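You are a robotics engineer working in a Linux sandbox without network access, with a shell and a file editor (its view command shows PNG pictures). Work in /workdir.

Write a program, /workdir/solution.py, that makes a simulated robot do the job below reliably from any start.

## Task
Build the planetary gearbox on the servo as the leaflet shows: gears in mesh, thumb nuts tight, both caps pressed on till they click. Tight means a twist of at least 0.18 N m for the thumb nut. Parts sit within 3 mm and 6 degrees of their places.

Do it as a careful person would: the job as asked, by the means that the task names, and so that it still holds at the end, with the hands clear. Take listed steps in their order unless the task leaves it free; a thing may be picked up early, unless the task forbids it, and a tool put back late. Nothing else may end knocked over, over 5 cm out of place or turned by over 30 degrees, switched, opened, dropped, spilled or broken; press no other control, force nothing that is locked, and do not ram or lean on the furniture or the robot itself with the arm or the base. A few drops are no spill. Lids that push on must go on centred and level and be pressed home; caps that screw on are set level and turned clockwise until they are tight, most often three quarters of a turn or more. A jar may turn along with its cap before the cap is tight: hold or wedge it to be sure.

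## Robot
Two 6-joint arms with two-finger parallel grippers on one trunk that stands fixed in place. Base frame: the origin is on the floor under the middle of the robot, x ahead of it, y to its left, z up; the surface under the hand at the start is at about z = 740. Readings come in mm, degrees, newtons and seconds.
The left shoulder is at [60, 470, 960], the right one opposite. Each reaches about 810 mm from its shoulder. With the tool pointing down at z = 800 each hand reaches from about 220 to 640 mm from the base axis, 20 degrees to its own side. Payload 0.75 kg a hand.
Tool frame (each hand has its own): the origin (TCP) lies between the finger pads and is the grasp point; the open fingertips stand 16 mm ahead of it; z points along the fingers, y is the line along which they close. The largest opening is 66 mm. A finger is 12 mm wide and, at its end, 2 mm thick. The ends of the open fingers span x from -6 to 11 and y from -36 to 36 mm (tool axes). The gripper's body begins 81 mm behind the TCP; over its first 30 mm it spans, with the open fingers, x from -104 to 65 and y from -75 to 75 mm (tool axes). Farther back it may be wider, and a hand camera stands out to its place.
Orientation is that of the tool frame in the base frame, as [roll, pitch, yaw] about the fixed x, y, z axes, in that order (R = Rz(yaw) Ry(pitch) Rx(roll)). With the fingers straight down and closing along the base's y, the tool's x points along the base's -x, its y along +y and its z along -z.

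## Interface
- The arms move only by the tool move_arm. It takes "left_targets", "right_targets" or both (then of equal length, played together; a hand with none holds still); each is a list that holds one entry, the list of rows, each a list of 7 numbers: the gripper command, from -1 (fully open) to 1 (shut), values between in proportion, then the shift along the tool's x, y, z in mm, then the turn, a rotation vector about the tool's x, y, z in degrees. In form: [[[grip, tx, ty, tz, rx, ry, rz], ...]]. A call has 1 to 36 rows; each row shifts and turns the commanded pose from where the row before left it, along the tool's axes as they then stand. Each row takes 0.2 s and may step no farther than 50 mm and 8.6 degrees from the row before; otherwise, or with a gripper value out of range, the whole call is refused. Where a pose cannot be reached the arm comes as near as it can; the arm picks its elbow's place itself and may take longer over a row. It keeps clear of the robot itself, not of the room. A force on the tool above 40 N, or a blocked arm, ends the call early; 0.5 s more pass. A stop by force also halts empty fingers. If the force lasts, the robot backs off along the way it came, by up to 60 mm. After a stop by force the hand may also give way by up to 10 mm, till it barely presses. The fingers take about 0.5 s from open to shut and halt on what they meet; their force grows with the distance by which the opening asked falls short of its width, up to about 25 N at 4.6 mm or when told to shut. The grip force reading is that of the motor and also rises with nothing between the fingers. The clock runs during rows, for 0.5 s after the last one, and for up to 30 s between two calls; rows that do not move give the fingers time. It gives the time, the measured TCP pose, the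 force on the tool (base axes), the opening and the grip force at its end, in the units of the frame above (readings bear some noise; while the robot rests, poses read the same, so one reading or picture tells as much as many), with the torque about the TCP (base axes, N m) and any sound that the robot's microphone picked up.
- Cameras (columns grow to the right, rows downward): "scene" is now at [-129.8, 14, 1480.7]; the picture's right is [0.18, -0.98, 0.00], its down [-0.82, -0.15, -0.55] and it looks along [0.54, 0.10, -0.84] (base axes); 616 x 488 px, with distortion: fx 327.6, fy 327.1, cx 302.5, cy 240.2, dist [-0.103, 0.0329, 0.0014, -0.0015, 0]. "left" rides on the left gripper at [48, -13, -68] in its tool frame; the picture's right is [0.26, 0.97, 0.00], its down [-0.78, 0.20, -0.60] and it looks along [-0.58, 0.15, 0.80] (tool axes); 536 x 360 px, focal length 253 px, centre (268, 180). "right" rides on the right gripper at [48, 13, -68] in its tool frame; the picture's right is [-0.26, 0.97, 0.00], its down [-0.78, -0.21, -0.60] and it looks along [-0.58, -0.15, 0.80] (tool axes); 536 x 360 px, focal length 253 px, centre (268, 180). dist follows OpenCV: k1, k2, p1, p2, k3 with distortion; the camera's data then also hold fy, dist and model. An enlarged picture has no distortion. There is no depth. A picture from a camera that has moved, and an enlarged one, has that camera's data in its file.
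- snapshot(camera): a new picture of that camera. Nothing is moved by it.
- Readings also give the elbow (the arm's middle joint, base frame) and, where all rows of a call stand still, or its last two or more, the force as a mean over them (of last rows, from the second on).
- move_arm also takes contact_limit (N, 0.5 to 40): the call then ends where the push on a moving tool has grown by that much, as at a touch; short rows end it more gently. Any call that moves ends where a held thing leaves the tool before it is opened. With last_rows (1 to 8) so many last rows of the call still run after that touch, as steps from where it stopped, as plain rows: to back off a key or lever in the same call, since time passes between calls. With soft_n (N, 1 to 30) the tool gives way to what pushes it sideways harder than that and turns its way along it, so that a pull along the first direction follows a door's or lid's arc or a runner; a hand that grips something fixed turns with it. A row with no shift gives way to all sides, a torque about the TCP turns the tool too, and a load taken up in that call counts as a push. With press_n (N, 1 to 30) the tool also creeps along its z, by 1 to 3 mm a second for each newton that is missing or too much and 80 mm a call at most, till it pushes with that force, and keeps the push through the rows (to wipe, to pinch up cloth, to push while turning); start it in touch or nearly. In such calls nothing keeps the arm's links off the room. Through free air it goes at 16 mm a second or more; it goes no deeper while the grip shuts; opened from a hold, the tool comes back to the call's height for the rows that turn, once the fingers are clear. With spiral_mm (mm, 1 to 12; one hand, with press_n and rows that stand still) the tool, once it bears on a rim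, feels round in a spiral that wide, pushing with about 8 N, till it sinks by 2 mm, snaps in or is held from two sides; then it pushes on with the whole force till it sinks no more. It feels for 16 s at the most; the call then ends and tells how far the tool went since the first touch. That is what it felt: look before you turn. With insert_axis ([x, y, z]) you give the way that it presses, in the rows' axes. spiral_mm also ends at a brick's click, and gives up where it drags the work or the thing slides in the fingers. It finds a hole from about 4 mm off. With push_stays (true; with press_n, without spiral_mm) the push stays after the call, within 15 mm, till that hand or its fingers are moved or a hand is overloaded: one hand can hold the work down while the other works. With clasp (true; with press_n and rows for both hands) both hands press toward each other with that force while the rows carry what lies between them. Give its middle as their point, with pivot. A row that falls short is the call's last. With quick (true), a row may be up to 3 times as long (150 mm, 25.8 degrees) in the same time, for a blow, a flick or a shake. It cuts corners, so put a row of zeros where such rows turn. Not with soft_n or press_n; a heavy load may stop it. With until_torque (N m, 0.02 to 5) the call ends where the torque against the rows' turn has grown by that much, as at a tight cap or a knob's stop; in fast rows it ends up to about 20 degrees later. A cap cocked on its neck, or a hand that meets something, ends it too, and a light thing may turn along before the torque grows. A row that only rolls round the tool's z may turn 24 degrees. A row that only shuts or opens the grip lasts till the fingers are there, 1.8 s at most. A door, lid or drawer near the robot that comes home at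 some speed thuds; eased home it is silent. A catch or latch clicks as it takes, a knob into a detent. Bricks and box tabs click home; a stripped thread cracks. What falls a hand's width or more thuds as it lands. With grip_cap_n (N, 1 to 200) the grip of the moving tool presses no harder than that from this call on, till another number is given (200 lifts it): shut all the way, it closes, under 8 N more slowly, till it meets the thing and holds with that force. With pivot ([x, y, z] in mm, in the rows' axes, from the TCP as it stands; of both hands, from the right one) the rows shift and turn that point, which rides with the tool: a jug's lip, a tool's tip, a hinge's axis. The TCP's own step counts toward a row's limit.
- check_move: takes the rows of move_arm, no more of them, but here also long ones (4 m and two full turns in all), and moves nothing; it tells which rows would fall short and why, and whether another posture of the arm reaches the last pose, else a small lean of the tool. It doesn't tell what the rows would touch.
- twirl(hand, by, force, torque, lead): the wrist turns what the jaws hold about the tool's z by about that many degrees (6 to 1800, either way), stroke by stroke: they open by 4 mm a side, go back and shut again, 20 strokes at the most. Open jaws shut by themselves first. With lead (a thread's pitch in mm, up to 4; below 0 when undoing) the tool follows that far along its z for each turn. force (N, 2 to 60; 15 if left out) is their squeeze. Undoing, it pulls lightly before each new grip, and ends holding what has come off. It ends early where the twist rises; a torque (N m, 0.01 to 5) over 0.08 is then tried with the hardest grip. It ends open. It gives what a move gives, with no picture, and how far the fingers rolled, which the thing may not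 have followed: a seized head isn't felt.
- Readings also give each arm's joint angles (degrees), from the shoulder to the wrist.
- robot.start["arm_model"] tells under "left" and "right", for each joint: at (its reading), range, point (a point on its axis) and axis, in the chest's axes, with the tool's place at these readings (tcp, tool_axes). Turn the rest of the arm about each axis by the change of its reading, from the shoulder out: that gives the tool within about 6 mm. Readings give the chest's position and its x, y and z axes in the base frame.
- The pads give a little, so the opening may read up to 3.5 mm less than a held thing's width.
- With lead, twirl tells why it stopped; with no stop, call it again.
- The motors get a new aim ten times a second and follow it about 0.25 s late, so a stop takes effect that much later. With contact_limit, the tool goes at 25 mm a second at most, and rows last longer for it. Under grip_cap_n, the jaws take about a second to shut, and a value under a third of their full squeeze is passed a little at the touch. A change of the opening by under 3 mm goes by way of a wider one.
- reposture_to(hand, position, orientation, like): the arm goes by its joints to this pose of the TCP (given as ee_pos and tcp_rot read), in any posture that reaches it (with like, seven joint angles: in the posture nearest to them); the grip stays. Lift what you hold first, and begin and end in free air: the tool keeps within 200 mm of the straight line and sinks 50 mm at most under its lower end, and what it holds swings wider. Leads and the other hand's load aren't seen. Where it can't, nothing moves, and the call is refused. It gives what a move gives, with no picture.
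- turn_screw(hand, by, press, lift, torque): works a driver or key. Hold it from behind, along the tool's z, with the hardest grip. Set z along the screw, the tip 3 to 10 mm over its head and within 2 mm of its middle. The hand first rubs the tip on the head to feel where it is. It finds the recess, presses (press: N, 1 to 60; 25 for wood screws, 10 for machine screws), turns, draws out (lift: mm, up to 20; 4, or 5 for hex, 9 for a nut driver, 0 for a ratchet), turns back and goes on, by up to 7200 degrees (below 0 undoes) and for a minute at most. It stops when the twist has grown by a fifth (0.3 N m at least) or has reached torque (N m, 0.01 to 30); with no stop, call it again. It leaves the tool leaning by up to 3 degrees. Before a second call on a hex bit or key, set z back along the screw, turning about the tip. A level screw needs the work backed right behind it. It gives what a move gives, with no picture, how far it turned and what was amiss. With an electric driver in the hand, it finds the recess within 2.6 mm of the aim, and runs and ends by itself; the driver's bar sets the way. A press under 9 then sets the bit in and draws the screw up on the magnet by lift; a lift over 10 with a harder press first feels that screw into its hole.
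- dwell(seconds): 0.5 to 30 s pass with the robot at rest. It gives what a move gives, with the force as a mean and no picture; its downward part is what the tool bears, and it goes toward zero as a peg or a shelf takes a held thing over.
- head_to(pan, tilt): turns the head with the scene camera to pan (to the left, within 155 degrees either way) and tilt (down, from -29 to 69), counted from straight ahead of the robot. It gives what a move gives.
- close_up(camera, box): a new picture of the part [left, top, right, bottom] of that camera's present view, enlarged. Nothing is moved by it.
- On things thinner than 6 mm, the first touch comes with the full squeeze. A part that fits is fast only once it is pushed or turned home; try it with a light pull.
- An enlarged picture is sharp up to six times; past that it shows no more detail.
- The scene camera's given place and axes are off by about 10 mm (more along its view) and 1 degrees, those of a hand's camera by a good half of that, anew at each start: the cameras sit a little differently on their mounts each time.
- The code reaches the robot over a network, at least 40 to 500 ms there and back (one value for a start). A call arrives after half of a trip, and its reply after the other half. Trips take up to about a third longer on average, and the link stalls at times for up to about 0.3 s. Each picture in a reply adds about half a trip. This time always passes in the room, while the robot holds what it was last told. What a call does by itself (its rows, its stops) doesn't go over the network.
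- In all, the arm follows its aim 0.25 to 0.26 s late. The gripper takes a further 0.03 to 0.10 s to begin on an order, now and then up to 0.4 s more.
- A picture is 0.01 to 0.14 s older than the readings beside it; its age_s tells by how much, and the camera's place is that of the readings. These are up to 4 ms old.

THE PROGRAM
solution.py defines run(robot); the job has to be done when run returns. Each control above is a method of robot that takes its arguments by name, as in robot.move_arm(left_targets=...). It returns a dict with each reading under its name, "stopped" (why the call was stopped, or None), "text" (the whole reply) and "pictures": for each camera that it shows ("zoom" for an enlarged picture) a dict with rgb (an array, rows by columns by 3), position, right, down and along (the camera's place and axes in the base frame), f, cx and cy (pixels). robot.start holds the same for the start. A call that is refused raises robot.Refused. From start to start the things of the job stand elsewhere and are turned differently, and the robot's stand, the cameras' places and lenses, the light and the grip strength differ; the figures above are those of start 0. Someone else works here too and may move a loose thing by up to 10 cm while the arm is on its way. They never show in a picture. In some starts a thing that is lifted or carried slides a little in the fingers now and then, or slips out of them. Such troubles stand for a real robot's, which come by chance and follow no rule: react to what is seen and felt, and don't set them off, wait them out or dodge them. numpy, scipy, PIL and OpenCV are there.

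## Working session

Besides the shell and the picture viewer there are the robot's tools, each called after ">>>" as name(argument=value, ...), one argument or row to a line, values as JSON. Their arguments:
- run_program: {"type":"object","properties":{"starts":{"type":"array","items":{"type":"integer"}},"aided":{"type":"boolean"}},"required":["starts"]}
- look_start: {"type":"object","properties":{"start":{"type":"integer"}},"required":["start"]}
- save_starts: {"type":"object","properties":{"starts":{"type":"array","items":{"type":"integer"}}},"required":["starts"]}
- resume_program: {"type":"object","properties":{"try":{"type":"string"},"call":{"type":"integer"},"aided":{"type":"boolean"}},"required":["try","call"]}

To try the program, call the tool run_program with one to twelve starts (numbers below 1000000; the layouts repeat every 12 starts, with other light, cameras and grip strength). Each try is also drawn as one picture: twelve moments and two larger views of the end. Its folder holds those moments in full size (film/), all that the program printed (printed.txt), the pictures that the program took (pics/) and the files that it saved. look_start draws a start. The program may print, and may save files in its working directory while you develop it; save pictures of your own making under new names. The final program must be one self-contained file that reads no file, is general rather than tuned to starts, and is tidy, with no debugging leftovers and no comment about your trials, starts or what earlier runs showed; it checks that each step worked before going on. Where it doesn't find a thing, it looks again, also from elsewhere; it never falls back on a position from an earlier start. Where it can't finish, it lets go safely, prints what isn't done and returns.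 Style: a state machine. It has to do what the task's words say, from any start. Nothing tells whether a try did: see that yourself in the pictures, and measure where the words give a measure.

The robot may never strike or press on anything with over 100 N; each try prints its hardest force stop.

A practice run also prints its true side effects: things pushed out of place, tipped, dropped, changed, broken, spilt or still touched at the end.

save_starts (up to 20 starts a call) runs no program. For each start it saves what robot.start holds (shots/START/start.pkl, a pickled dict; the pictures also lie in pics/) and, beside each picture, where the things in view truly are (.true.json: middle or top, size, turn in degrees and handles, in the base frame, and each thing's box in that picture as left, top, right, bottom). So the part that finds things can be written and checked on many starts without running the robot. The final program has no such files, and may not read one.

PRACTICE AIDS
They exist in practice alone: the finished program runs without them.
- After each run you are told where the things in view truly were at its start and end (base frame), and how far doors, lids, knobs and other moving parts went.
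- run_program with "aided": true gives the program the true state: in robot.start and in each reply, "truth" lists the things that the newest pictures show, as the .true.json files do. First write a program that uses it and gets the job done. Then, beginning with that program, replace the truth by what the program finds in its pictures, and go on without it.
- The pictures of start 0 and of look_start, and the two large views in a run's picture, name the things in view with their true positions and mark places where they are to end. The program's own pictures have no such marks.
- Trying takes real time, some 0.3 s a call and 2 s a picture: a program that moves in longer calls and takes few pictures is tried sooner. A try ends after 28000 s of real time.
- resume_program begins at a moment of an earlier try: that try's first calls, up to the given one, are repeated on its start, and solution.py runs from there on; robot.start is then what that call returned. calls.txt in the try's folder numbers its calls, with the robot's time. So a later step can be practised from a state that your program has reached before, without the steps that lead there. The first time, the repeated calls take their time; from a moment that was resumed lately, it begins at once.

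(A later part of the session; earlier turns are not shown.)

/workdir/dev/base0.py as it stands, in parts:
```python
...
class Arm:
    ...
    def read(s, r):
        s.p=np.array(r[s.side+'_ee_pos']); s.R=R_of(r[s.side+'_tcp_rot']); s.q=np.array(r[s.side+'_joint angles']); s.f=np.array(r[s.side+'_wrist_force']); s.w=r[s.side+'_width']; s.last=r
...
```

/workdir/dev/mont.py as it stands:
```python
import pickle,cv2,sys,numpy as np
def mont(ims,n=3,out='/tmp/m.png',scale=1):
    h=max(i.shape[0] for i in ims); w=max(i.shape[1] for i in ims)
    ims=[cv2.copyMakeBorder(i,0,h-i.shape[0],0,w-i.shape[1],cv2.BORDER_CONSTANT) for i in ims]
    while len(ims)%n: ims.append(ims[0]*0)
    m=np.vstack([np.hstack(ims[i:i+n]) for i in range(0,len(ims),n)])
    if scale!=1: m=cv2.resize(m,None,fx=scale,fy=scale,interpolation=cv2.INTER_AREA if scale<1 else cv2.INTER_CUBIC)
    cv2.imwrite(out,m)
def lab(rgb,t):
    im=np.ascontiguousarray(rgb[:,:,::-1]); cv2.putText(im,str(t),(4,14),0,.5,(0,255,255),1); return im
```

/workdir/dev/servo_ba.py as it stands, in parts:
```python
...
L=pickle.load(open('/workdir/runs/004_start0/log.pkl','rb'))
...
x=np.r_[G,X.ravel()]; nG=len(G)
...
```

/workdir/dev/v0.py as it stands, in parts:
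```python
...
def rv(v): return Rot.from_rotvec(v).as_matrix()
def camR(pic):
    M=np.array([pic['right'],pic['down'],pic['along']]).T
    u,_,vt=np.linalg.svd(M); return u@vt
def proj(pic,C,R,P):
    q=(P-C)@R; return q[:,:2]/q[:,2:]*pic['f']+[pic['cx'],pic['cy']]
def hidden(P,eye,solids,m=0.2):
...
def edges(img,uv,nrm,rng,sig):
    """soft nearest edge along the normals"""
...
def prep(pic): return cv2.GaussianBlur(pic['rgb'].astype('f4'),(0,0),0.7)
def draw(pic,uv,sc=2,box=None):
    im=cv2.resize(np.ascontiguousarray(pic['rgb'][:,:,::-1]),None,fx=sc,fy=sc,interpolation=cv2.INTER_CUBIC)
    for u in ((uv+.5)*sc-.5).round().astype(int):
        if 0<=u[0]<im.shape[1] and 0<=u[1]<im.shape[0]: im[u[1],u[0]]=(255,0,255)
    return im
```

View /tmp/m.png

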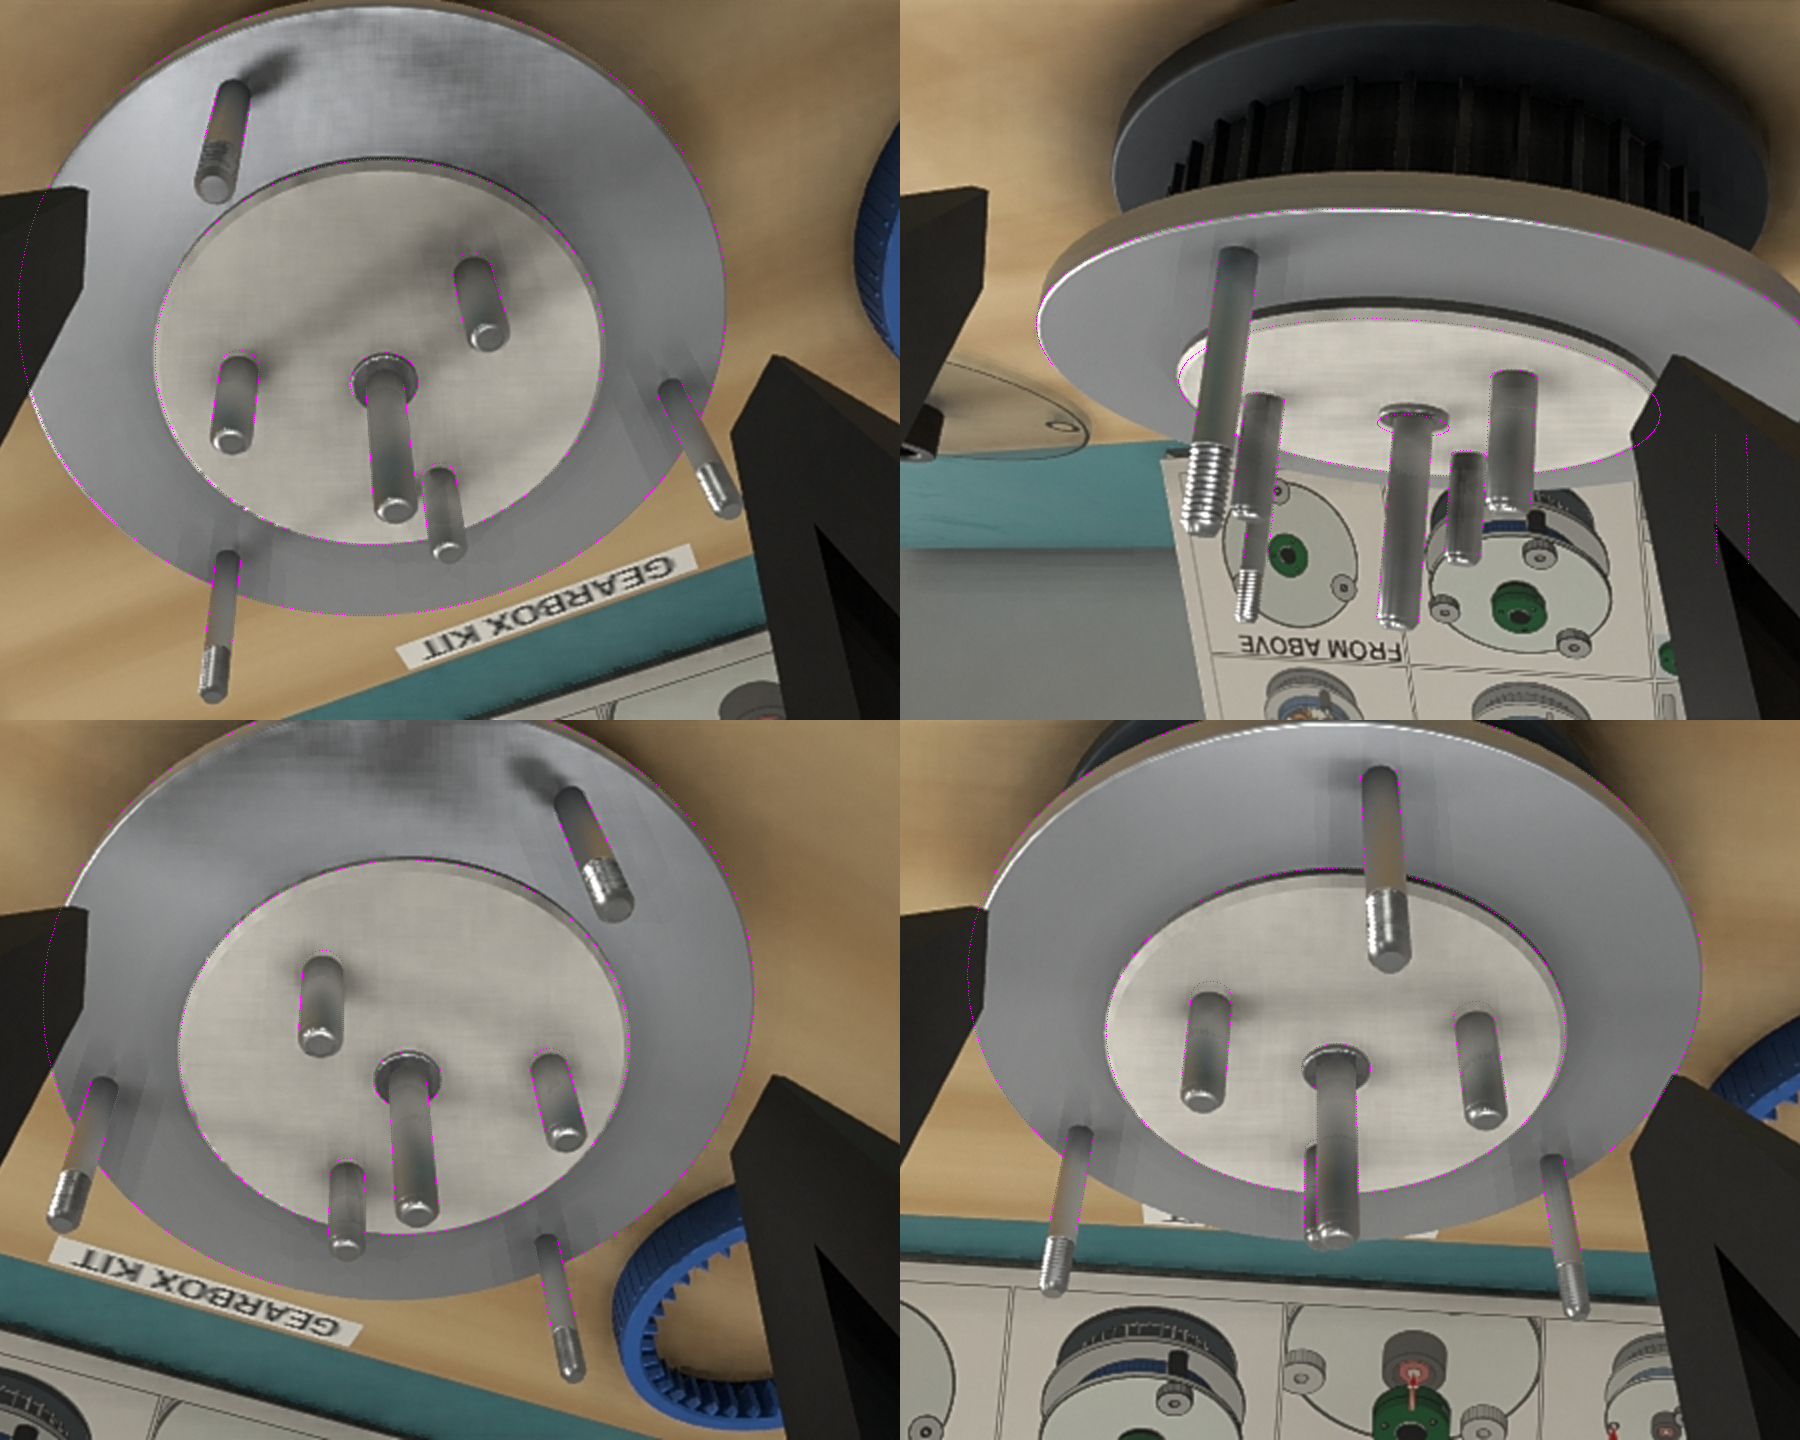

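```bash
cd /workdir/dev; cat >> v0.py <<'EOF'

def lathe(x,y,prof,eye,key=None,step=1.0):
    """prof rows: r,z,w_sil,w_crease,w_side(of the segment that starts here). returns P,T,W"""
    prof=np.array(prof,float); e=eye-[x,y,0]; d=np.diff(prof[:,:2],axis=0); N=np.c_[d[:,1],-d[:,0]]; N/=np.linalg.norm(N,axis=1)[:,None]
    P=[];T=[];W=[];cn=[]
    for k,(r,z,ws,wc,wl) in enumerate(prof):
        n=key[k][0] if key else max(16,int(2*np.pi*r/step))
        if 0<k<len(prof)-1 and (ws or wc):
            a=np.arange(n)*2*np.pi/n; c,s=np.cos(a),np.sin(a); rad=e[0]*c+e[1]*s-r
            f0=N[k-1,0]*rad+N[k-1,1]*(e[2]-z)>0; f1=N[k,0]*rad+N[k,1]*(e[2]-z)>0
            convex=d[k-1,0]*d[k,1]-d[k-1,1]*d[k,0]>0
            P.append(np.c_[x+r*c,y+r*s,z+0*a]);T.append(np.c_[-s,c,0*a]);W.append(np.where(f0&f1,wc,ws*(f0^f1)*convex))
        m=0
        if wl and k<len(prof)-1:
            m=key[k][1] if key else max(2,int(np.linalg.norm(d[k])/step)); u=(np.arange(m)+.5)/m
            co=(r-N[k,1]*(e[2]-z)/N[k,0])/np.hypot(*e[:2]); al=np.arccos(np.clip(co,-1,1)); az=np.arctan2(e[1],e[0])
            for sg in (-1,1):
                c,s=np.cos(az+sg*al),np.sin(az+sg*al); rr=r+u*d[k,0]
                P.append(np.c_[x+rr*c,y+rr*s,z+u*d[k,1]]);T.append(np.tile(-sg*np.array([d[k,0]*c,d[k,0]*s,d[k,1]])/np.linalg.norm(d[k]),(m,1)));W.append(np.full(m,wl*(abs(co)<1)))
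        cn.append((n,m))
    return np.vstack(P),np.vstack(T),np.concatenate(W),cn
def outline(bodies,eye,key=None,step=1.0):
    o=[lathe(x,y,p,eye,key and key[i],step) for i,(x,y,p) in enumerate(bodies)]
    return np.vstack([a[0] for a in o]),np.vstack([a[1] for a in o]),np.concatenate([a[2] for a in o]),[a[3] for a in o]
def solids(bodies):
    return [(x,y,min(a[0],b[0]),a[1],b[1]) for x,y,p in bodies for a,b in zip(p,p[1:]) if b[1]>a[1]+.5 and min(a[0],b[0])>.5]
def ba(pics,poses,model,G,prior,sigs,extra=None,step=1.,lock=None):
    """poses: list of (C,R) in object frame; G dict"""
    names=list(G); G0=np.array([G[k] for k in names],float); nG=len(G0); x=np.r_[G0,np.zeros(6*len(pics))]
    imgs=[prep(p) for p in pics]; S=np.array([prior.get(k,3.) for k in names])
    def pose(i,x):
        v=x[nG+6*i:nG+6*i+6]; Q=rv(v[3:]/100); return Q@poses[i][0]+v[:3],Q@poses[i][1]
    mk=lambda x:model(**dict(zip(names,x[:nG])))
    for sig in sigs:
        data=[];B=mk(x)
        for i,pic in enumerate(pics):
            C,R=pose(i,x); P,T,W,cn=outline(B,C,step=step); uv=proj(pic,C,R,P); t=proj(pic,C,R,P+.01*T)-uv; t/=np.linalg.norm(t,axis=1)[:,None]; n=t[:,::-1]*[1,-1]
            ok=~hidden(P,C,solids(B))&(uv>3).all(1)&(uv<[532,356]).all(1)
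            d,w=edges(imgs[i],uv,n,int(2.5*sig+1),sig)
            data.append((cn,uv+d[:,None]*n,n,np.sqrt(w*ok*W)))
        def res(x):
            B=mk(x); r=[(x[:nG]-G0)/S]
            for i,pic in enumerate(pics):
                C,R=pose(i,x);cn,e,n,w=data[i]; r.append((((proj(pic,C,R,outline(B,C,cn)[0])-e)*n).sum(1)*w)[w>0])
                if lock: r.append(x[nG+6*i+3:nG+6*i+6]*lock)
            return np.concatenate(r)
        s=least_squares(res,x,loss='soft_l1',f_scale=sig/2,max_nfev=3); x=s.x
    print(dict(zip(names,x[:nG].round(2).tolist())),np.std(s.fun).round(2))
    B=mk(x); ims=[]; out=[pose(i,x) for i in range(len(pics))]
    for pic,(C,R) in zip(pics,out):
        P,T,W,_=outline(B,C,step=step*.7); ims.append(draw(pic,proj(pic,C,R,P[(W>0)&~hidden(P,C,solids(B))]),2))
    return out,ims
EOF
cat > servo_ba2.py <<'EOF'
exec(open('servo_ba.py').read().split("g=s.x[:5]")[0])
def model(Rq,zp,th,Rc,zc,zb,Rp,rp,zpin,cp,ang,zs,Rst,rst,zst,rcol,zcol):
    B=[(0,0,[(0,zp-th,0,0,0),(74,zp-th,1,0,0),(Rq,zp,1,1,0),(0,zp,0,0,0)]),
       (0,0,[(0,zb,0,0,0),(Rc,zb,1,0,0),(Rc,zc,1,0,0),(0,zc,0,0,0)]),
       (0,0,[(10,zc,0,0,0),(rcol,zc,0,1,0),(rcol,zcol,1,0,0),(rp,zcol,0,0,1),(rp,zs-cp,1,0,0),(rp-cp,zs,1,0,0),(0,zs,0,0,0)])]
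    for a in np.radians(ang+np.array([0,120,240])):
        B.append((Rp*np.cos(a),Rp*np.sin(a),[(10,zc,0,0,0),(rp,zc,0,1,1),(rp,zpin-cp,1,0,0),(rp-cp,zpin,1,0,0),(0,zpin,0,0,0)]))
    for a in np.radians([60,180,300]):
        B.append((Rst*np.cos(a),Rst*np.sin(a),[(10,zp,0,0,0),(rst,zp,0,1,1),(rst,zst-cp,1,0,0),(rst-cp,zst,1,0,0),(0,zst,0,0,0)]))
    return B
G=dict(Rq=74,zp=44.2,th=6,Rc=47,zc=48.5,zb=46,Rp=30,rp=4,zpin=72.3,cp=1,ang=0,zs=90,Rst=64,rst=3,zst=86,rcol=7,zcol=49.7)
poses=[((pose(i,X[i])[0]-[0,0,94.07])*64/63+[0,0,90],pose(i,X[i])[1]) for i in range(len(ids))]
out,ims=ba([L[k]['pic'] for k in ids],poses,model,G,dict(zs=.001,Rp=.001),(4,3,3,2,2,1.5,1.5,1,1))
for k,(C,R) in zip(ids,out):
    p=L[k]['pic']; print(k,C+O-p['position'],np.degrees(Rot.from_matrix(R@camR(p).T).as_rotvec()))
mont([ims[j][:,100:1000] for j in (2,6)],2)
EOF
python3 servo_ba2.py | tail -8
```

```text
{'Rq': 73.65, 'zp': 43.94, 'th': 5.78, 'Rc': 47.17, 'zc': 46.55, 'zb': 45.61, 'Rp': 30.0, 'rp': 3.94, 'zpin': 71.94, 'cp': 1.37, 'ang': 0.01, 'zs': 90.0, 'Rst': 64.15, 'rst': 2.91, 'zst': 86.08, 'rcol': 6.59, 'zcol': 49.3} 0.34
17 [-2.41 -3.24 -1.12] [ 4.82 -2.08 -1.28]
19 [-2.27 -2.36 -3.18] [ 4.11 -1.62 -2.8 ]
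21 [-3.87 -5.04 -4.46] [ 3.43 -1.2  -3.78]
23 [-4.32 -6.4  -4.97] [ 4.46 -2.14 -0.36]
25 [ 0.04 -2.95  2.68] [ 4.96 -1.93 -1.14]
27 [-0.19 -1.41 -0.93] [ 4.62 -1.18 -2.61]
29 [-2.71 -4.29 -3.4 ] [ 4.01 -2.38 -1.91]
```

View /tmp/m.png

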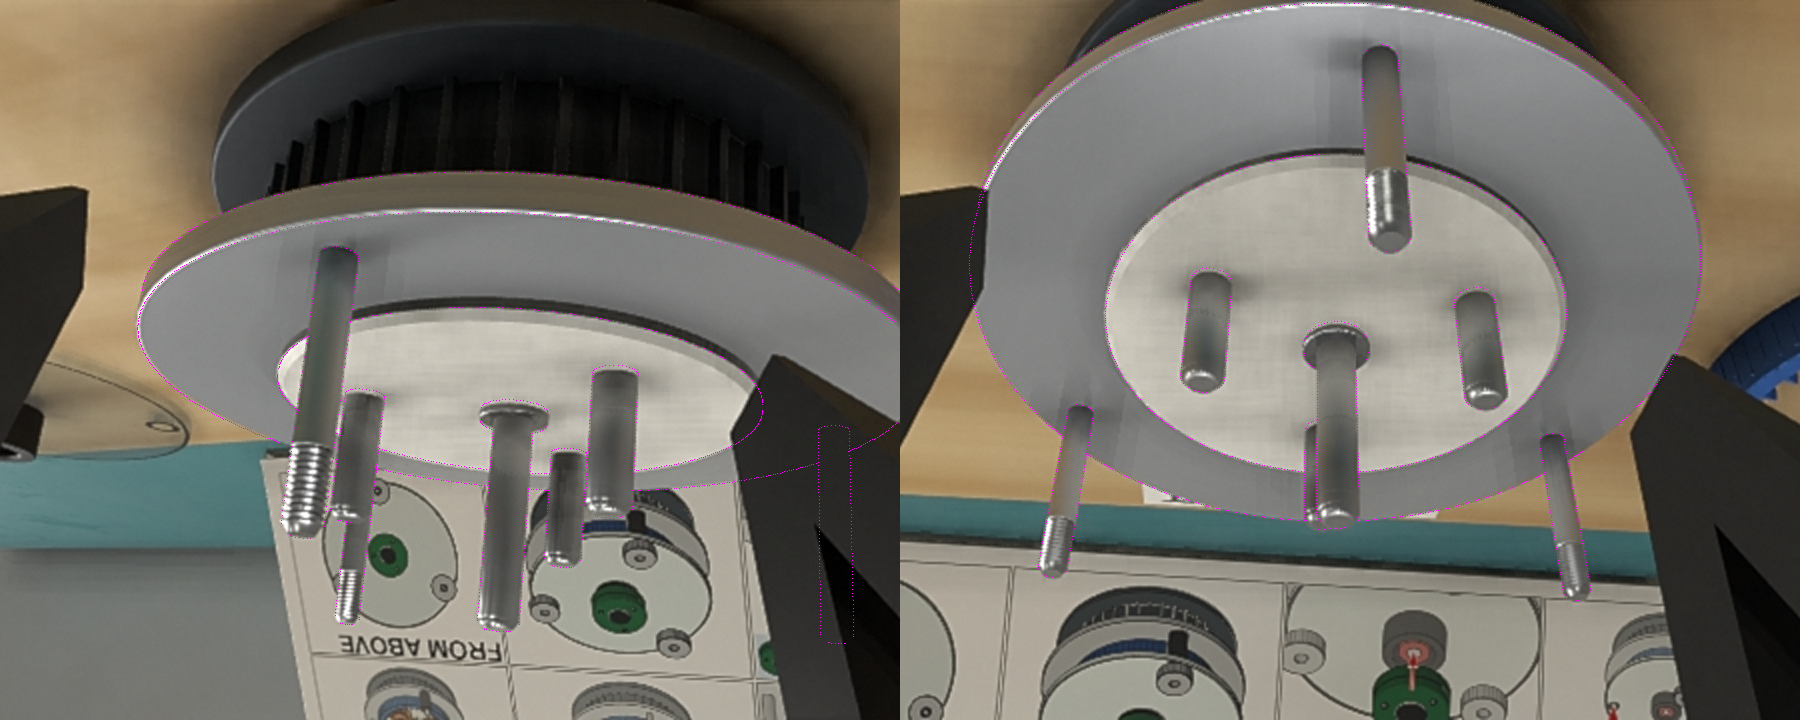

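```bash
cd /workdir
cat > dev/base1.py <<'EOF'
import numpy as np, cv2, pickle, time, os, sys
from scipy.spatial.transform import Rotation as Rot
np.set_printoptions(precision=2, suppress=True, linewidth=200)
def rot(axis,deg): return Rot.from_euler(axis,deg,degrees=True).as_matrix()
def rvec(R): return np.degrees(Rot.from_matrix(R).as_rotvec())
SH={'left':np.array([60.,470,960]),'right':np.array([60.,-470,960])}
SG={'left':-1,'right':1}
def fk(side,q):
    s=SG[side]
    R=rot('z',s*q[0])@rot('y',q[1]); p=SH[side]+R@[59.5,0,300]
    R=R@rot('y',q[2]); p=p+R@[0,0,300]
    R=R@rot('z',s*q[3])@rot('y',q[4])@rot('z',s*q[5])
    return p+R[:,2]*199.72,R
def ik(side,p,R):
    s=SG[side]; w=p-R[:,2]*199.72-SH[side]; az=np.degrees(np.arctan2(w[1],w[0])); r=np.hypot(w[0],w[1]); d=np.linalg.norm(w)
    a=np.hypot(59.5,300); be=np.degrees(np.arctan2(59.5,300)); c=(d*d-a*a-9e4)/(2*a*300)
    if abs(c)>1: return None
    el=np.arccos(c); sh=np.degrees(np.arctan2(r,w[2])-np.arctan2(300*np.sin(el),a+300*np.cos(el)))-be; el=np.degrees(el)+be
    e=Rot.from_matrix((rot('z',az)@rot('y',sh+el)).T@R).as_euler('ZYZ',degrees=True)
    return np.array([s*az,sh,el,s*e[0],e[1],s*e[2]])
def pose(side,p,tilt=0,yaw=0):
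    d=np.array(p)-SH[side]; az=np.degrees(np.arctan2(d[1],d[0]))
    return rot('z',az)@rot('y',-tilt)@rot('z',yaw)@np.diag([-1.,1,-1])
LOG=[]
class Arm:
    def __init__(s, robot, side):
        s.robot, s.side = robot, side
        s.read(robot.start); s.cp, s.cR = s.p.copy(), s.R.copy(); s.g=-1
    def read(s, r):
        s.p=np.array(r[s.side+'_ee_pos']); s.R=rot('xyz',r[s.side+'_tcp_rot']); s.q=np.delete(r[s.side+'_joint angles'],2); s.f=np.array(r[s.side+'_wrist_force']); s.w=r[s.side+'_width']; s.last=r
    def row(s,p,R):
        r=[s.g]+list(s.cR.T@(p-s.cp))+list(rvec(s.cR.T@R)); s.cp,s.cR=p,R; return [float(v) for v in r]
    def jrows(s,q,n=1):
        q0=ik(s.side,s.cp,s.cR); p,R=fk(s.side,q)
        n=max(n,int(np.linalg.norm(p-s.cp)/25+1),int(np.abs(q-q0).max()/7+1),int(np.linalg.norm(rvec(s.cR.T@R))/6+1))
        return [s.row(*fk(s.side,q0+(q-q0)*(i+1)/n)) for i in range(n)]
    def note(s,r,tag):
        s.read(r); LOG.append(dict(kind='move',tag=tag,side=s.side,p=s.p,R=s.R,q=s.q,cp=s.cp,cR=s.cR,f=s.f,m=r[s.side+'_moment'],t=r['time_s'],text=r['text'],w=s.w)); return r
    def goq(s,q,tag='',still=0,n=1,**k):
        return s.note(s.robot.move_arm(**{s.side+'_targets':[s.jrows(np.array(q,float),n)+[[s.g,0,0,0,0,0,0]]*still]},**k),tag)
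    def go(s,p,R,**k): return s.goq(ik(s.side,np.array(p,float),R),**k)
    def sync(s,p,R,tag='sync'):
        r=s.robot.reposture_to(hand=s.side,position=[float(v) for v in p],orientation=[float(v) for v in Rot.from_matrix(R).as_euler('xyz',degrees=True)])
        s.cp,s.cR=np.array(p,float),R; return s.note(r,tag)
    def snap(s, box=None, tag=''):
        r=s.robot.snapshot(camera=s.side) if box is None else s.robot.close_up(camera=s.side, box=[float(b) for b in box])
        pic=list(r['pictures'].values())[0]
        LOG.append(dict(kind='pic',tag=tag,side=s.side,p=s.p,R=s.R,q=s.q,w=s.w,cp=s.cp,cR=s.cR,pic=pic,box=box,truth=r.get('truth')))
        return pic
def save(): pickle.dump(LOG,open('log.pkl','wb'))
EOF
cat > /tmp/t.py <<'EOF'
exec(open('/workdir/dev/base1.py').read())
for i in (0,1):
  s=pickle.load(open(f'/workdir/shots/{i}/start.pkl','rb'))
  for side in SH:
    q=np.delete(s['arm_model'][side]['at'],2); p,R=fk(side,q); print(p-s[side+'_ee_pos'],rvec(R.T@rot('xyz',s[side+'_tcp_rot'])),ik(side,p,R)-q)
L=pickle.load(open('/workdir/runs/004_start0/log.pkl','rb'))
for i in (21,27,59,61,65): e=L[i]; print(e['side'],ik(e['side'],e['p'],e['R']),e['q'])
EOF
python3 /tmp/t.py
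```

```text
[-0.25  0.02  0.09] [-0.   -0.08 -0.1 ] [ 0. -0.  0. -0. -0.  0.]
[-0.05 -0.07  0.11] [-0.02 -0.05  0.04] [ 0.  0. -0.  0.  0.  0.]
[-0.11 -0.08 -0.03] [-0.01 -0.02 -0.  ] [-0.  0. -0.  0.  0. -0.]
[ 0.1  -0.34  0.1 ] [-0.03 -0.02  0.06] [ 0. -0. -0. -0.  0.  0.]
left [ 38.75  20.67 117.41 -23.43   4.08  25.7 ] [ 38.8  20.7   0.  117.4 -24.2   4.1  26.4]
left [ 29.58  29.63  83.82  10.4   56.83 -42.09] [ 29.6  29.6   0.   83.8  10.3  56.9 -42.1]
right [34.62 30.23 79.82 -0.08 60.44  2.82] [34.6 30.2  0.  79.8 -0.1 60.5  2.8]
right [ 35.45  23.47 116.08 -18.05   6.83  21.95] [ 35.4  23.5   0.  116.1 -17.5   6.8  21.3]
right [ 64.54  14.76 125.27  -3.24  19.73   6.28] [ 64.6  14.8   0.  125.3  -3.4  19.7   6.4]
```

```bash
cd /workdir; cat dev/base1.py - > solution.py <<'EOF'
def run(robot):
    L=Arm(robot,'left'); Rr=Arm(robot,'right')
    p=[330,-250,950]; r=Rr.sync(p,pose('right',p)); print(r['text'][:300])
    p=[460,180,900]; r=L.sync(p,pose('left',p)); print(r['time_s'],L.p-p)
    q0=ik('left',L.cp,L.cR)
    for j in range(6):
        e=np.eye(6)[j]
        L.goq(q0+3*e,tag=f'j{j}')
        for k in range(1,11): L.goq(q0+(3-.25*k)*e,tag=f'j{j}')
        L.goq(q0-3*e,tag=f'j{j}')
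        for k in range(1,11): L.goq(q0-(3-.25*k)*e,tag=f'j{j}')
    L.goq(q0); L.note(robot.dwell(seconds=2),'dwell')
    r=L.sync(p,pose('left',p)); print(r['time_s'],L.p-p)
    r=L.sync(p,pose('left',p)); print(r['time_s'],L.p-p)
    # calibration views
    S=np.array([t for t in robot.start['truth'] if 'servo' in t['name']][0]['centre'])+[0,0,10]
    rng=np.random.default_rng(1); n=0
    while n<26:
        p=np.array([rng.uniform(280,560),rng.uniform(0,400),rng.uniform(900,960)]); R=pose('left',p,rng.choice([0,0,15,30]),rng.uniform(-120,120))
        q=ik('left',p,R)
        if q is None or q[2]<25 or q[4]<20: continue
        C=p+R@[48,-12.5,-69]; Rc=R@np.array([[.255,.967,0],[-.777,.205,-.596],[-.577,.152,.803]]).T
        c=Rc.T@(S-C); uv=c[:2]/c[2]*253.3+[268,180]; h=253.3*125/np.linalg.norm(c)
        if c[2]<0 or not(190<uv[0]<350 and .6*h<uv[1]<150): continue
        n+=1
        L.goq(q+rng.choice([-1,1],6)*3); L.goq(q,tag='view')
        L.snap([max(0,uv[0]-1.5*h),max(0,uv[1]-h),min(536,uv[0]+1.5*h),uv[1]+h],tag='view')
    save()
EOF
```

```text
(no output)
```

>>> run_program(
  starts=[0,5,9],
  aided=true,
)

```text
start 0: the program ran to its end; ended at 248 s after 216 calls; force stops 0; side effects: none; picture: runs/005_start0/film.png
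truly, at the start (base frame, mm): gearbox servo middle [540.0, 120.0, 794.0], turned -90.0 degrees; ring gear middle [594.0, 287.0, 758.0], turned -74.0 degrees; flanged bush middle [575.0, 384.0, 760.0], turned 61.0 degrees; planet gear middle [661.0, 434.0, 760.0], turned 39.0 degrees; flanged bush middle [401.0, 37.0, 760.0], turned 143.0 degrees; planet gear middle [503.0, 389.0, 760.0], turned -86.0 degrees; flanged bush middle [419.0, 191.0, 760.0], turned 179.0 degrees; planet gear middle [301.0, 177.0, 751.0], turned 35.0 degrees; sun gear middle [331.0, 268.0, 755.0], turned 149.0 degrees; spacer sleeve middle [334.0, -185.0, 755.0], turned -152.0 degrees; spacer sleeve middle [324.0, 46.0, 755.0], turned 76.0 degrees; spacer sleeve middle [405.0, -172.0, 764.0], turned -119.0 degrees; gearbox cover middle [609.0, -134.0, 760.0], turned -93.0 degrees; magnet cap middle [355.0, 209.0, 747.0], turned -4.0 degrees; thumb nut middle [481.0, 308.0, 756.0], turned 139.0 degrees; thumb nut middle [348.0, -45.0, 747.0], turned 89.0 degrees
truly, at the end (base frame, mm): gearbox servo middle [540.0, 120.0, 794.0], turned -90.0 degrees; ring gear middle [594.0, 287.0, 758.0], turned -74.0 degrees; flanged bush middle [575.0, 384.0, 760.0], turned 61.0 degrees; planet gear middle [661.0, 434.0, 760.0], turned 39.0 degrees; flanged bush middle [401.0, 37.0, 760.0], turned 143.0 degrees; planet gear middle [503.0, 389.0, 760.0], turned -86.0 degrees; flanged bush middle [419.0, 191.0, 760.0], turned 179.0 degrees; planet gear middle [301.0, 177.0, 751.0], turned 35.0 degrees; sun gear middle [331.0, 268.0, 755.0], turned 149.0 degrees; spacer sleeve middle [334.0, -185.0, 755.0], turned -152.0 degrees; spacer sleeve middle [324.0, 46.0, 755.0], turned 76.0 degrees;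 spacer sleeve middle [405.0, -172.0, 764.0], turned -119.0 degrees; gearbox cover middle [609.0, -134.0, 760.0], turned -93.0 degrees; magnet cap middle [355.0, 209.0, 747.0], turned -4.0 degrees; thumb nut middle [481.0, 308.0, 756.0], turned 139.0 degrees; thumb nut middle [348.0, -45.0, 747.0], turned 89.0 degrees
time_s: 1.7
left_ee_pos: [366.0, 248.4, 1016.8]
left_tcp_rot: [179.5, -0.7, 179.8]
left_wrist_force: [0.1, -1.0, 0.7]
left_moment: [0.07, 0.02, 0.01]
left_width: 66.0
left_grasp_force: 0.0
left_joint angles: [35.9, 4.5, 0.0, 92.7, 0.0, 83.7, 35.7]
left_elbow: [125.8, 419.8, 1252.3]
right_ee_pos: [32
3.2 [-5.8  3.1 -7.8]
132.0 [-1.6  1.8 -9.8]
132.9 [-1.7  1.9 -9.9]

start 5: the program ran to its end; ended at 211 s after 216 calls; force stops 0; side effects: none; picture: runs/005_start5/film.png
truly, at the start (base frame, mm): gearbox servo middle [540.0, 120.0, 794.0], turned -90.0 degrees; ring gear middle [607.0, 300.0, 758.0], turned -170.0 degrees; flanged bush middle [639.0, 51.0, 760.0], turned -177.0 degrees; planet gear middle [481.0, 366.0, 760.0], turned 78.0 degrees; flanged bush middle [343.0, 29.0, 751.0], turned 141.0 degrees; planet gear middle [570.0, 397.0, 760.0], turned -90.0 degrees; flanged bush middle [318.0, 300.0, 751.0], turned 136.0 degrees; planet gear middle [461.0, 432.0, 760.0], turned 34.0 degrees; sun gear middle [668.0, 198.0, 764.0], turned 169.0 degrees; spacer sleeve middle [304.0, 58.0, 755.0], turned -135.0 degrees; spacer sleeve middle [308.0, 124.0, 755.0], turned 83.0 degrees; spacer sleeve middle [497.0, -48.0, 764.0], turned -120.0 degrees; gearbox cover middle [595.0, -67.0, 760.0], turned -90.0 degrees; magnet cap middle [332.0, 414.0, 747.0], turned -102.0 degrees; thumb nut middle [428.0, -34.0, 756.0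], turned 173.0 degrees; thumb nut middle [346.0, 178.0, 747.0], turned -66.0 degrees
truly, at the end (base frame, mm): gearbox servo middle [540.0, 120.0, 794.0], turned -90.0 degrees; ring gear middle [607.0, 300.0, 758.0], turned -170.0 degrees; flanged bush middle [639.0, 51.0, 760.0], turned -177.0 degrees; planet gear middle [481.0, 366.0, 760.0], turned 78.0 degrees; flanged bush middle [343.0, 29.0, 751.0], turned 141.0 degrees; planet gear middle [570.0, 397.0, 760.0], turned -90.0 degrees; flanged bush middle [318.0, 300.0, 751.0], turned 136.0 degrees; planet gear middle [461.0, 432.0, 760.0], turned 34.0 degrees; sun gear middle [668.0, 198.0, 764.0], turned 169.0 degrees; spacer sleeve middle [304.0, 58.0, 755.0], turned -135.0 degrees; spacer sleeve middle [308.0, 124.0, 755.0], turned 83.0 degrees; spacer sleeve middle [497.0, -48.0, 764.0], turned -120.0 degrees; gearbox cover middle [595.0, -67.0, 760.0], turned -90.0 degrees; magnet cap middle [332.0, 414.0, 747.0], turned -102.0 degrees; thumb nut middle [428.0, -34.0, 756.0], turned 173.0 degrees; thumb nut middle [346.0, 178.0, 747.0], turned -66.0 degrees
time_s: 1.5
left_ee_pos: [296.0, 194.8, 1088.4]
left_tcp_rot: [179.4, -0.3, 179.9]
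left_wrist_force: [1.2, -0.5, 0.1]
left_moment: [0.01, 0.06, 0.03]
left_width: 65.9
left_grasp_force: 0.1
left_joint angles: [49.5, 1.3, 0.0, 83.1, -0.1, 96.3, 49.3]
left_elbow: [104.1, 418.9, 1259.1]
right_ee_pos: [3
2.9 [-4.2  3.1 -5.6]
109.8 [-2.2  1.7 -9.7]
110.6 [-2.2  1.7 -9.7]

start 9: the program ran to its end; ended at 274 s after 216 calls; force stops 0; side effects: none; picture: runs/005_start9/film.png
truly, at the start (base frame, mm): gearbox servo middle [540.0, 120.0, 794.0], turned -90.0 degrees; ring gear middle [590.0, 295.0, 758.0], turned -179.0 degrees; flanged bush middle [413.0, 207.0, 760.0], turned -13.0 degrees; planet gear middle [666.0, 424.0, 760.0], turned -166.0 degrees; flanged bush middle [345.0, 212.0, 751.0], turned -106.0 degrees; planet gear middle [559.0, 433.0, 760.0], turned -1.0 degrees; flanged bush middle [650.0, 163.0, 760.0], turned 122.0 degrees; planet gear middle [405.0, 445.0, 757.0], turned -91.0 degrees; sun gear middle [311.0, 277.0, 755.0], turned 99.0 degrees; spacer sleeve middle [391.0, -199.0, 755.0], turned 137.0 degrees; spacer sleeve middle [677.0, 91.0, 764.0], turned 166.0 degrees; spacer sleeve middle [391.0, 5.0, 755.0], turned 15.0 degrees; gearbox cover middle [595.0, -67.0, 760.0], turned -90.0 degrees; magnet cap middle [470.0, 281.0, 756.0], turned -21.0 degrees; thumb nut middle [331.0, 91.0, 747.0], turned -180.0 degrees; thumb nut middle [358.0, -47.0, 747.0], turned 116.0 degrees
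truly, at the end (base frame, mm): gearbox servo middle [540.0, 120.0, 794.0], turned -90.0 degrees; ring gear middle [590.0, 295.0, 758.0], turned -179.0 degrees; flanged bush middle [413.0, 207.0, 760.0], turned -13.0 degrees; planet gear middle [666.0, 424.0, 760.0], turned -166.0 degrees; flanged bush middle [345.0, 212.0, 751.0], turned -106.0 degrees; planet gear middle [559.0, 433.0, 760.0], turned -1.0 degrees; flanged bush middle [650.0, 163.0, 760.0], turned 122.0 degrees; planet gear middle [405.0, 445.0, 757.0], turned -91.0 degrees; sun gear middle [311.0, 277.0, 755.0], turned 99.0 degrees; spacer sleeve middle [391.0, -199.0, 755.0], turned 137.0 degrees; spacer sleeve middle [677.0, 91.0, 764.0], turned 166.0 degrees; spacer sleeve middle [391.0, 5.0, 755.0], turned 15.0 degrees; gearbox cover middle [595.0, -67.0, 760.0], turned -90.0 degrees; magnet cap middle [470.0, 281.0, 756.0], turned -21.0 degrees; thumb nut middle [331.0, 91.0, 747.0], turned -180.0 degrees; thumb nut middle [358.0, -47.0, 747.0], turned 116.0 degrees
time_s: 1.9
left_ee_pos: [354.9, 307.3, 1012.4]
left_tcp_rot: [179.6, -0.6, 179.9]
left_wrist_force: [-1.1, 0.3, -1.5]
left_moment: [0.01, -0.06, -0.01]
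left_width: 65.7
left_grasp_force: 0.1
left_joint angles: [28.9, -3.0, 0.0, 102.7, -0.1, 81.1, 28.8]
left_elbow: [97.4, 449.1, 1265.2]
right_ee_pos
3.6 [-5.1  3.8 -7.2]
147.0 [-2.1  1.5 -9.5]
148.0 [-2.1  1.5 -9.5]
```

```bash
cd /workdir; cat > /tmp/t.py <<'EOF'
exec(open('/workdir/dev/base1.py').read())
for st in (0,5,9):
  L=pickle.load(open(f'/workdir/runs/005_start{st}/log.pkl','rb'))
  for j in range(6):
    E=np.array([ik('left',e['cp'],e['cR'])-(ik('left',e['p'],e['R'])) for e in L if e['tag']==f'j{j}'])
    print(st,j,' '.join('%5.2f'%v for v in E[:,j]), '| drift others',np.ptp(np.delete(E,j,1),axis=0).max().round(2))
  if st==0:
   for e in L:
    if e['tag'] in('sync','dwell') : print(e['tag'],ik(e['side'],e['cp'],e['cR'])-ik(e['side'],e['p'],e['R']))
EOF
python3 /tmp/t.py
```

```text
0 0  0.07 -0.18 -0.11 -0.09 -0.23 -0.20 -0.08 -0.17 -0.07 -0.09 -0.05  0.03  0.28  0.26  0.17 -0.07  0.18  0.01  0.04  0.24  0.00  0.15 | drift others 0.62
0 1 -0.37 -0.63 -0.89 -1.14 -1.37 -1.59 -1.90 -2.16 -2.32 -2.05 -2.25 -2.06 -1.77 -1.50 -1.23 -0.99 -0.76 -0.48 -0.23 -0.11 -0.35 -0.30 | drift others 0.61
0 2  0.46  0.03 -0.19 -0.45 -0.19 -0.43 -0.30 -0.51 -0.14 -0.42 -0.61 -0.87 -0.28 -0.09  0.17  0.36  0.30  0.11  0.28  0.04  0.25  0.25 | drift others 0.69
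0 3  0.18 -0.18 -0.23 -0.16 -0.20 -0.24 -0.18 -0.11 -0.15 -0.19 -0.44 -0.37 -0.02  0.23  0.17  0.21  0.25  0.29  0.22 -0.16  0.09  0.34 | drift others 0.74
0 4  0.44  0.22 -0.06 -0.34 -0.15 -0.41 -0.02 -0.27 -0.25 -0.53  0.12 -0.48 -0.11  0.26 -0.10  0.16 -0.06  0.17  0.03  0.16  0.04  0.04 | drift others 0.43
0 5  0.43  0.19 -0.07 -0.02 -0.27 -0.11 -0.37 -0.32 -0.27 -0.33 -0.39 -0.38 -0.03  0.22  0.18  0.43  0.38  0.33  0.11  0.36  0.22  0.18 | drift others 0.51
sync [-0.2  -1.35  0.04 -0.01 -0.19 -0.37]
sync [-0.14 -0.3  -1.06  0.09 -0.24 -0.61]
dwell [ 0.06 -0.83 -0.52  0.01  0.35  0.41]
sync [ 0.06 -0.83 -0.53  0.01  0.36  0.41]
sync [ 0.06 -0.81 -0.59  0.01  0.4   0.42]
5 0  0.06 -0.18 -0.14 -0.16 -0.21 -0.30 -0.11 -0.15 -0.16 -0.13 -0.09  0.18  0.43  0.34  0.31  0.29  0.20  0.29  0.36  0.29  0.27  0.27 | drift others 0.31
5 1 -0.33 -0.65 -0.83 -1.07 -1.34 -1.57 -1.86 -2.09 -2.09 -2.16 -2.27 -2.02 -1.78 -1.44 -1.20 -0.97 -0.73 -0.45 -0.35 -0.30 -0.57 -0.41 | drift others 0.85
5 2 -0.08 -0.33 -0.63 -0.73 -0.45 -0.39 -0.62 -0.80 -0.28 -0.57 -0.73 -0.81 -0.51 -0.18  0.04  0.02 -0.06  0.05 -0.05 -0.15  0.09  0.12 | drift others 0.54
5 3  0.28 -0.19 -0.43 -0.16 -0.41 -0.14 -0.39 -0.22 -0.47 -0.20 -0.34 -0.48 -0.02  0.23  0.48 -0.00  0.25  0.50  0.12  0.37 -0.11  0.14 | drift others 0.47
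5 4  0.34 -0.12 -0.03 -0.08 -0.33 -0.10 -0.37 -0.61 -0.13 -0.38 -0.04 -0.39  0.11  0.25  0.54  0.32  0.11  0.20  0.45  0.07 -0.00  0.23 | drift others 0.66
5 5  0.17 -0.08 -0.33 -0.19  0.13 -0.13 -0.15 -0.39 -0.24  0.06 -0.19 -0.13  0.12  0.37  0.08  0.13  0.38  0.43  0.39  0.51  0.57  0.43 | drift others 0.4
9 0  0.17 -0.07 -0.25 -0.00 -0.11 -0.13 -0.07 -0.02 -0.01 -0.12 -0.12 -0.02  0.19  0.20  0.20  0.32 -0.02  0.12  0.17  0.19  0.29  0.19 | drift others 0.73
9 1 -0.51 -0.86 -1.08 -1.36 -1.56 -1.81 -1.98 -2.17 -2.07 -2.19 -2.09 -2.20 -1.89 -1.69 -1.40 -1.16 -0.84 -0.65 -0.41 -0.53 -0.41 -0.31 | drift others 0.5
9 2  0.46 -0.06 -0.37 -0.57 -0.65 -0.79 -0.40 -0.57 -0.48 -0.58 -0.38 -0.85 -0.58 -0.48 -0.22 -0.13 -0.10 -0.18 -0.03 -0.27 -0.16 -0.16 | drift others 0.59
9 3  0.39  0.03 -0.22 -0.05 -0.10 -0.14 -0.18 -0.11 -0.15 -0.19 -0.13 -0.48 -0.13  0.12  0.16  0.10  0.14  0.18  0.22  0.26  0.30  0.23 | drift others 0.5
9 4  0.23  0.01 -0.25 -0.28 -0.56 -0.45 -0.61 -0.58 -0.15 -0.31 -0.31 -0.49  0.29  0.34  0.51  0.33  0.33  0.26  0.34  0.39  0.22  0.45 | drift others 0.52
9 5  0.11 -0.23 -0.15 -0.02 -0.26 -0.23 -0.17 -0.43 -0.38 -0.34 -0.29 -0.09  0.16  0.10  0.36  0.31  0.37  0.32  0.31  0.56  0.67  0.54 | drift others 0.58
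```

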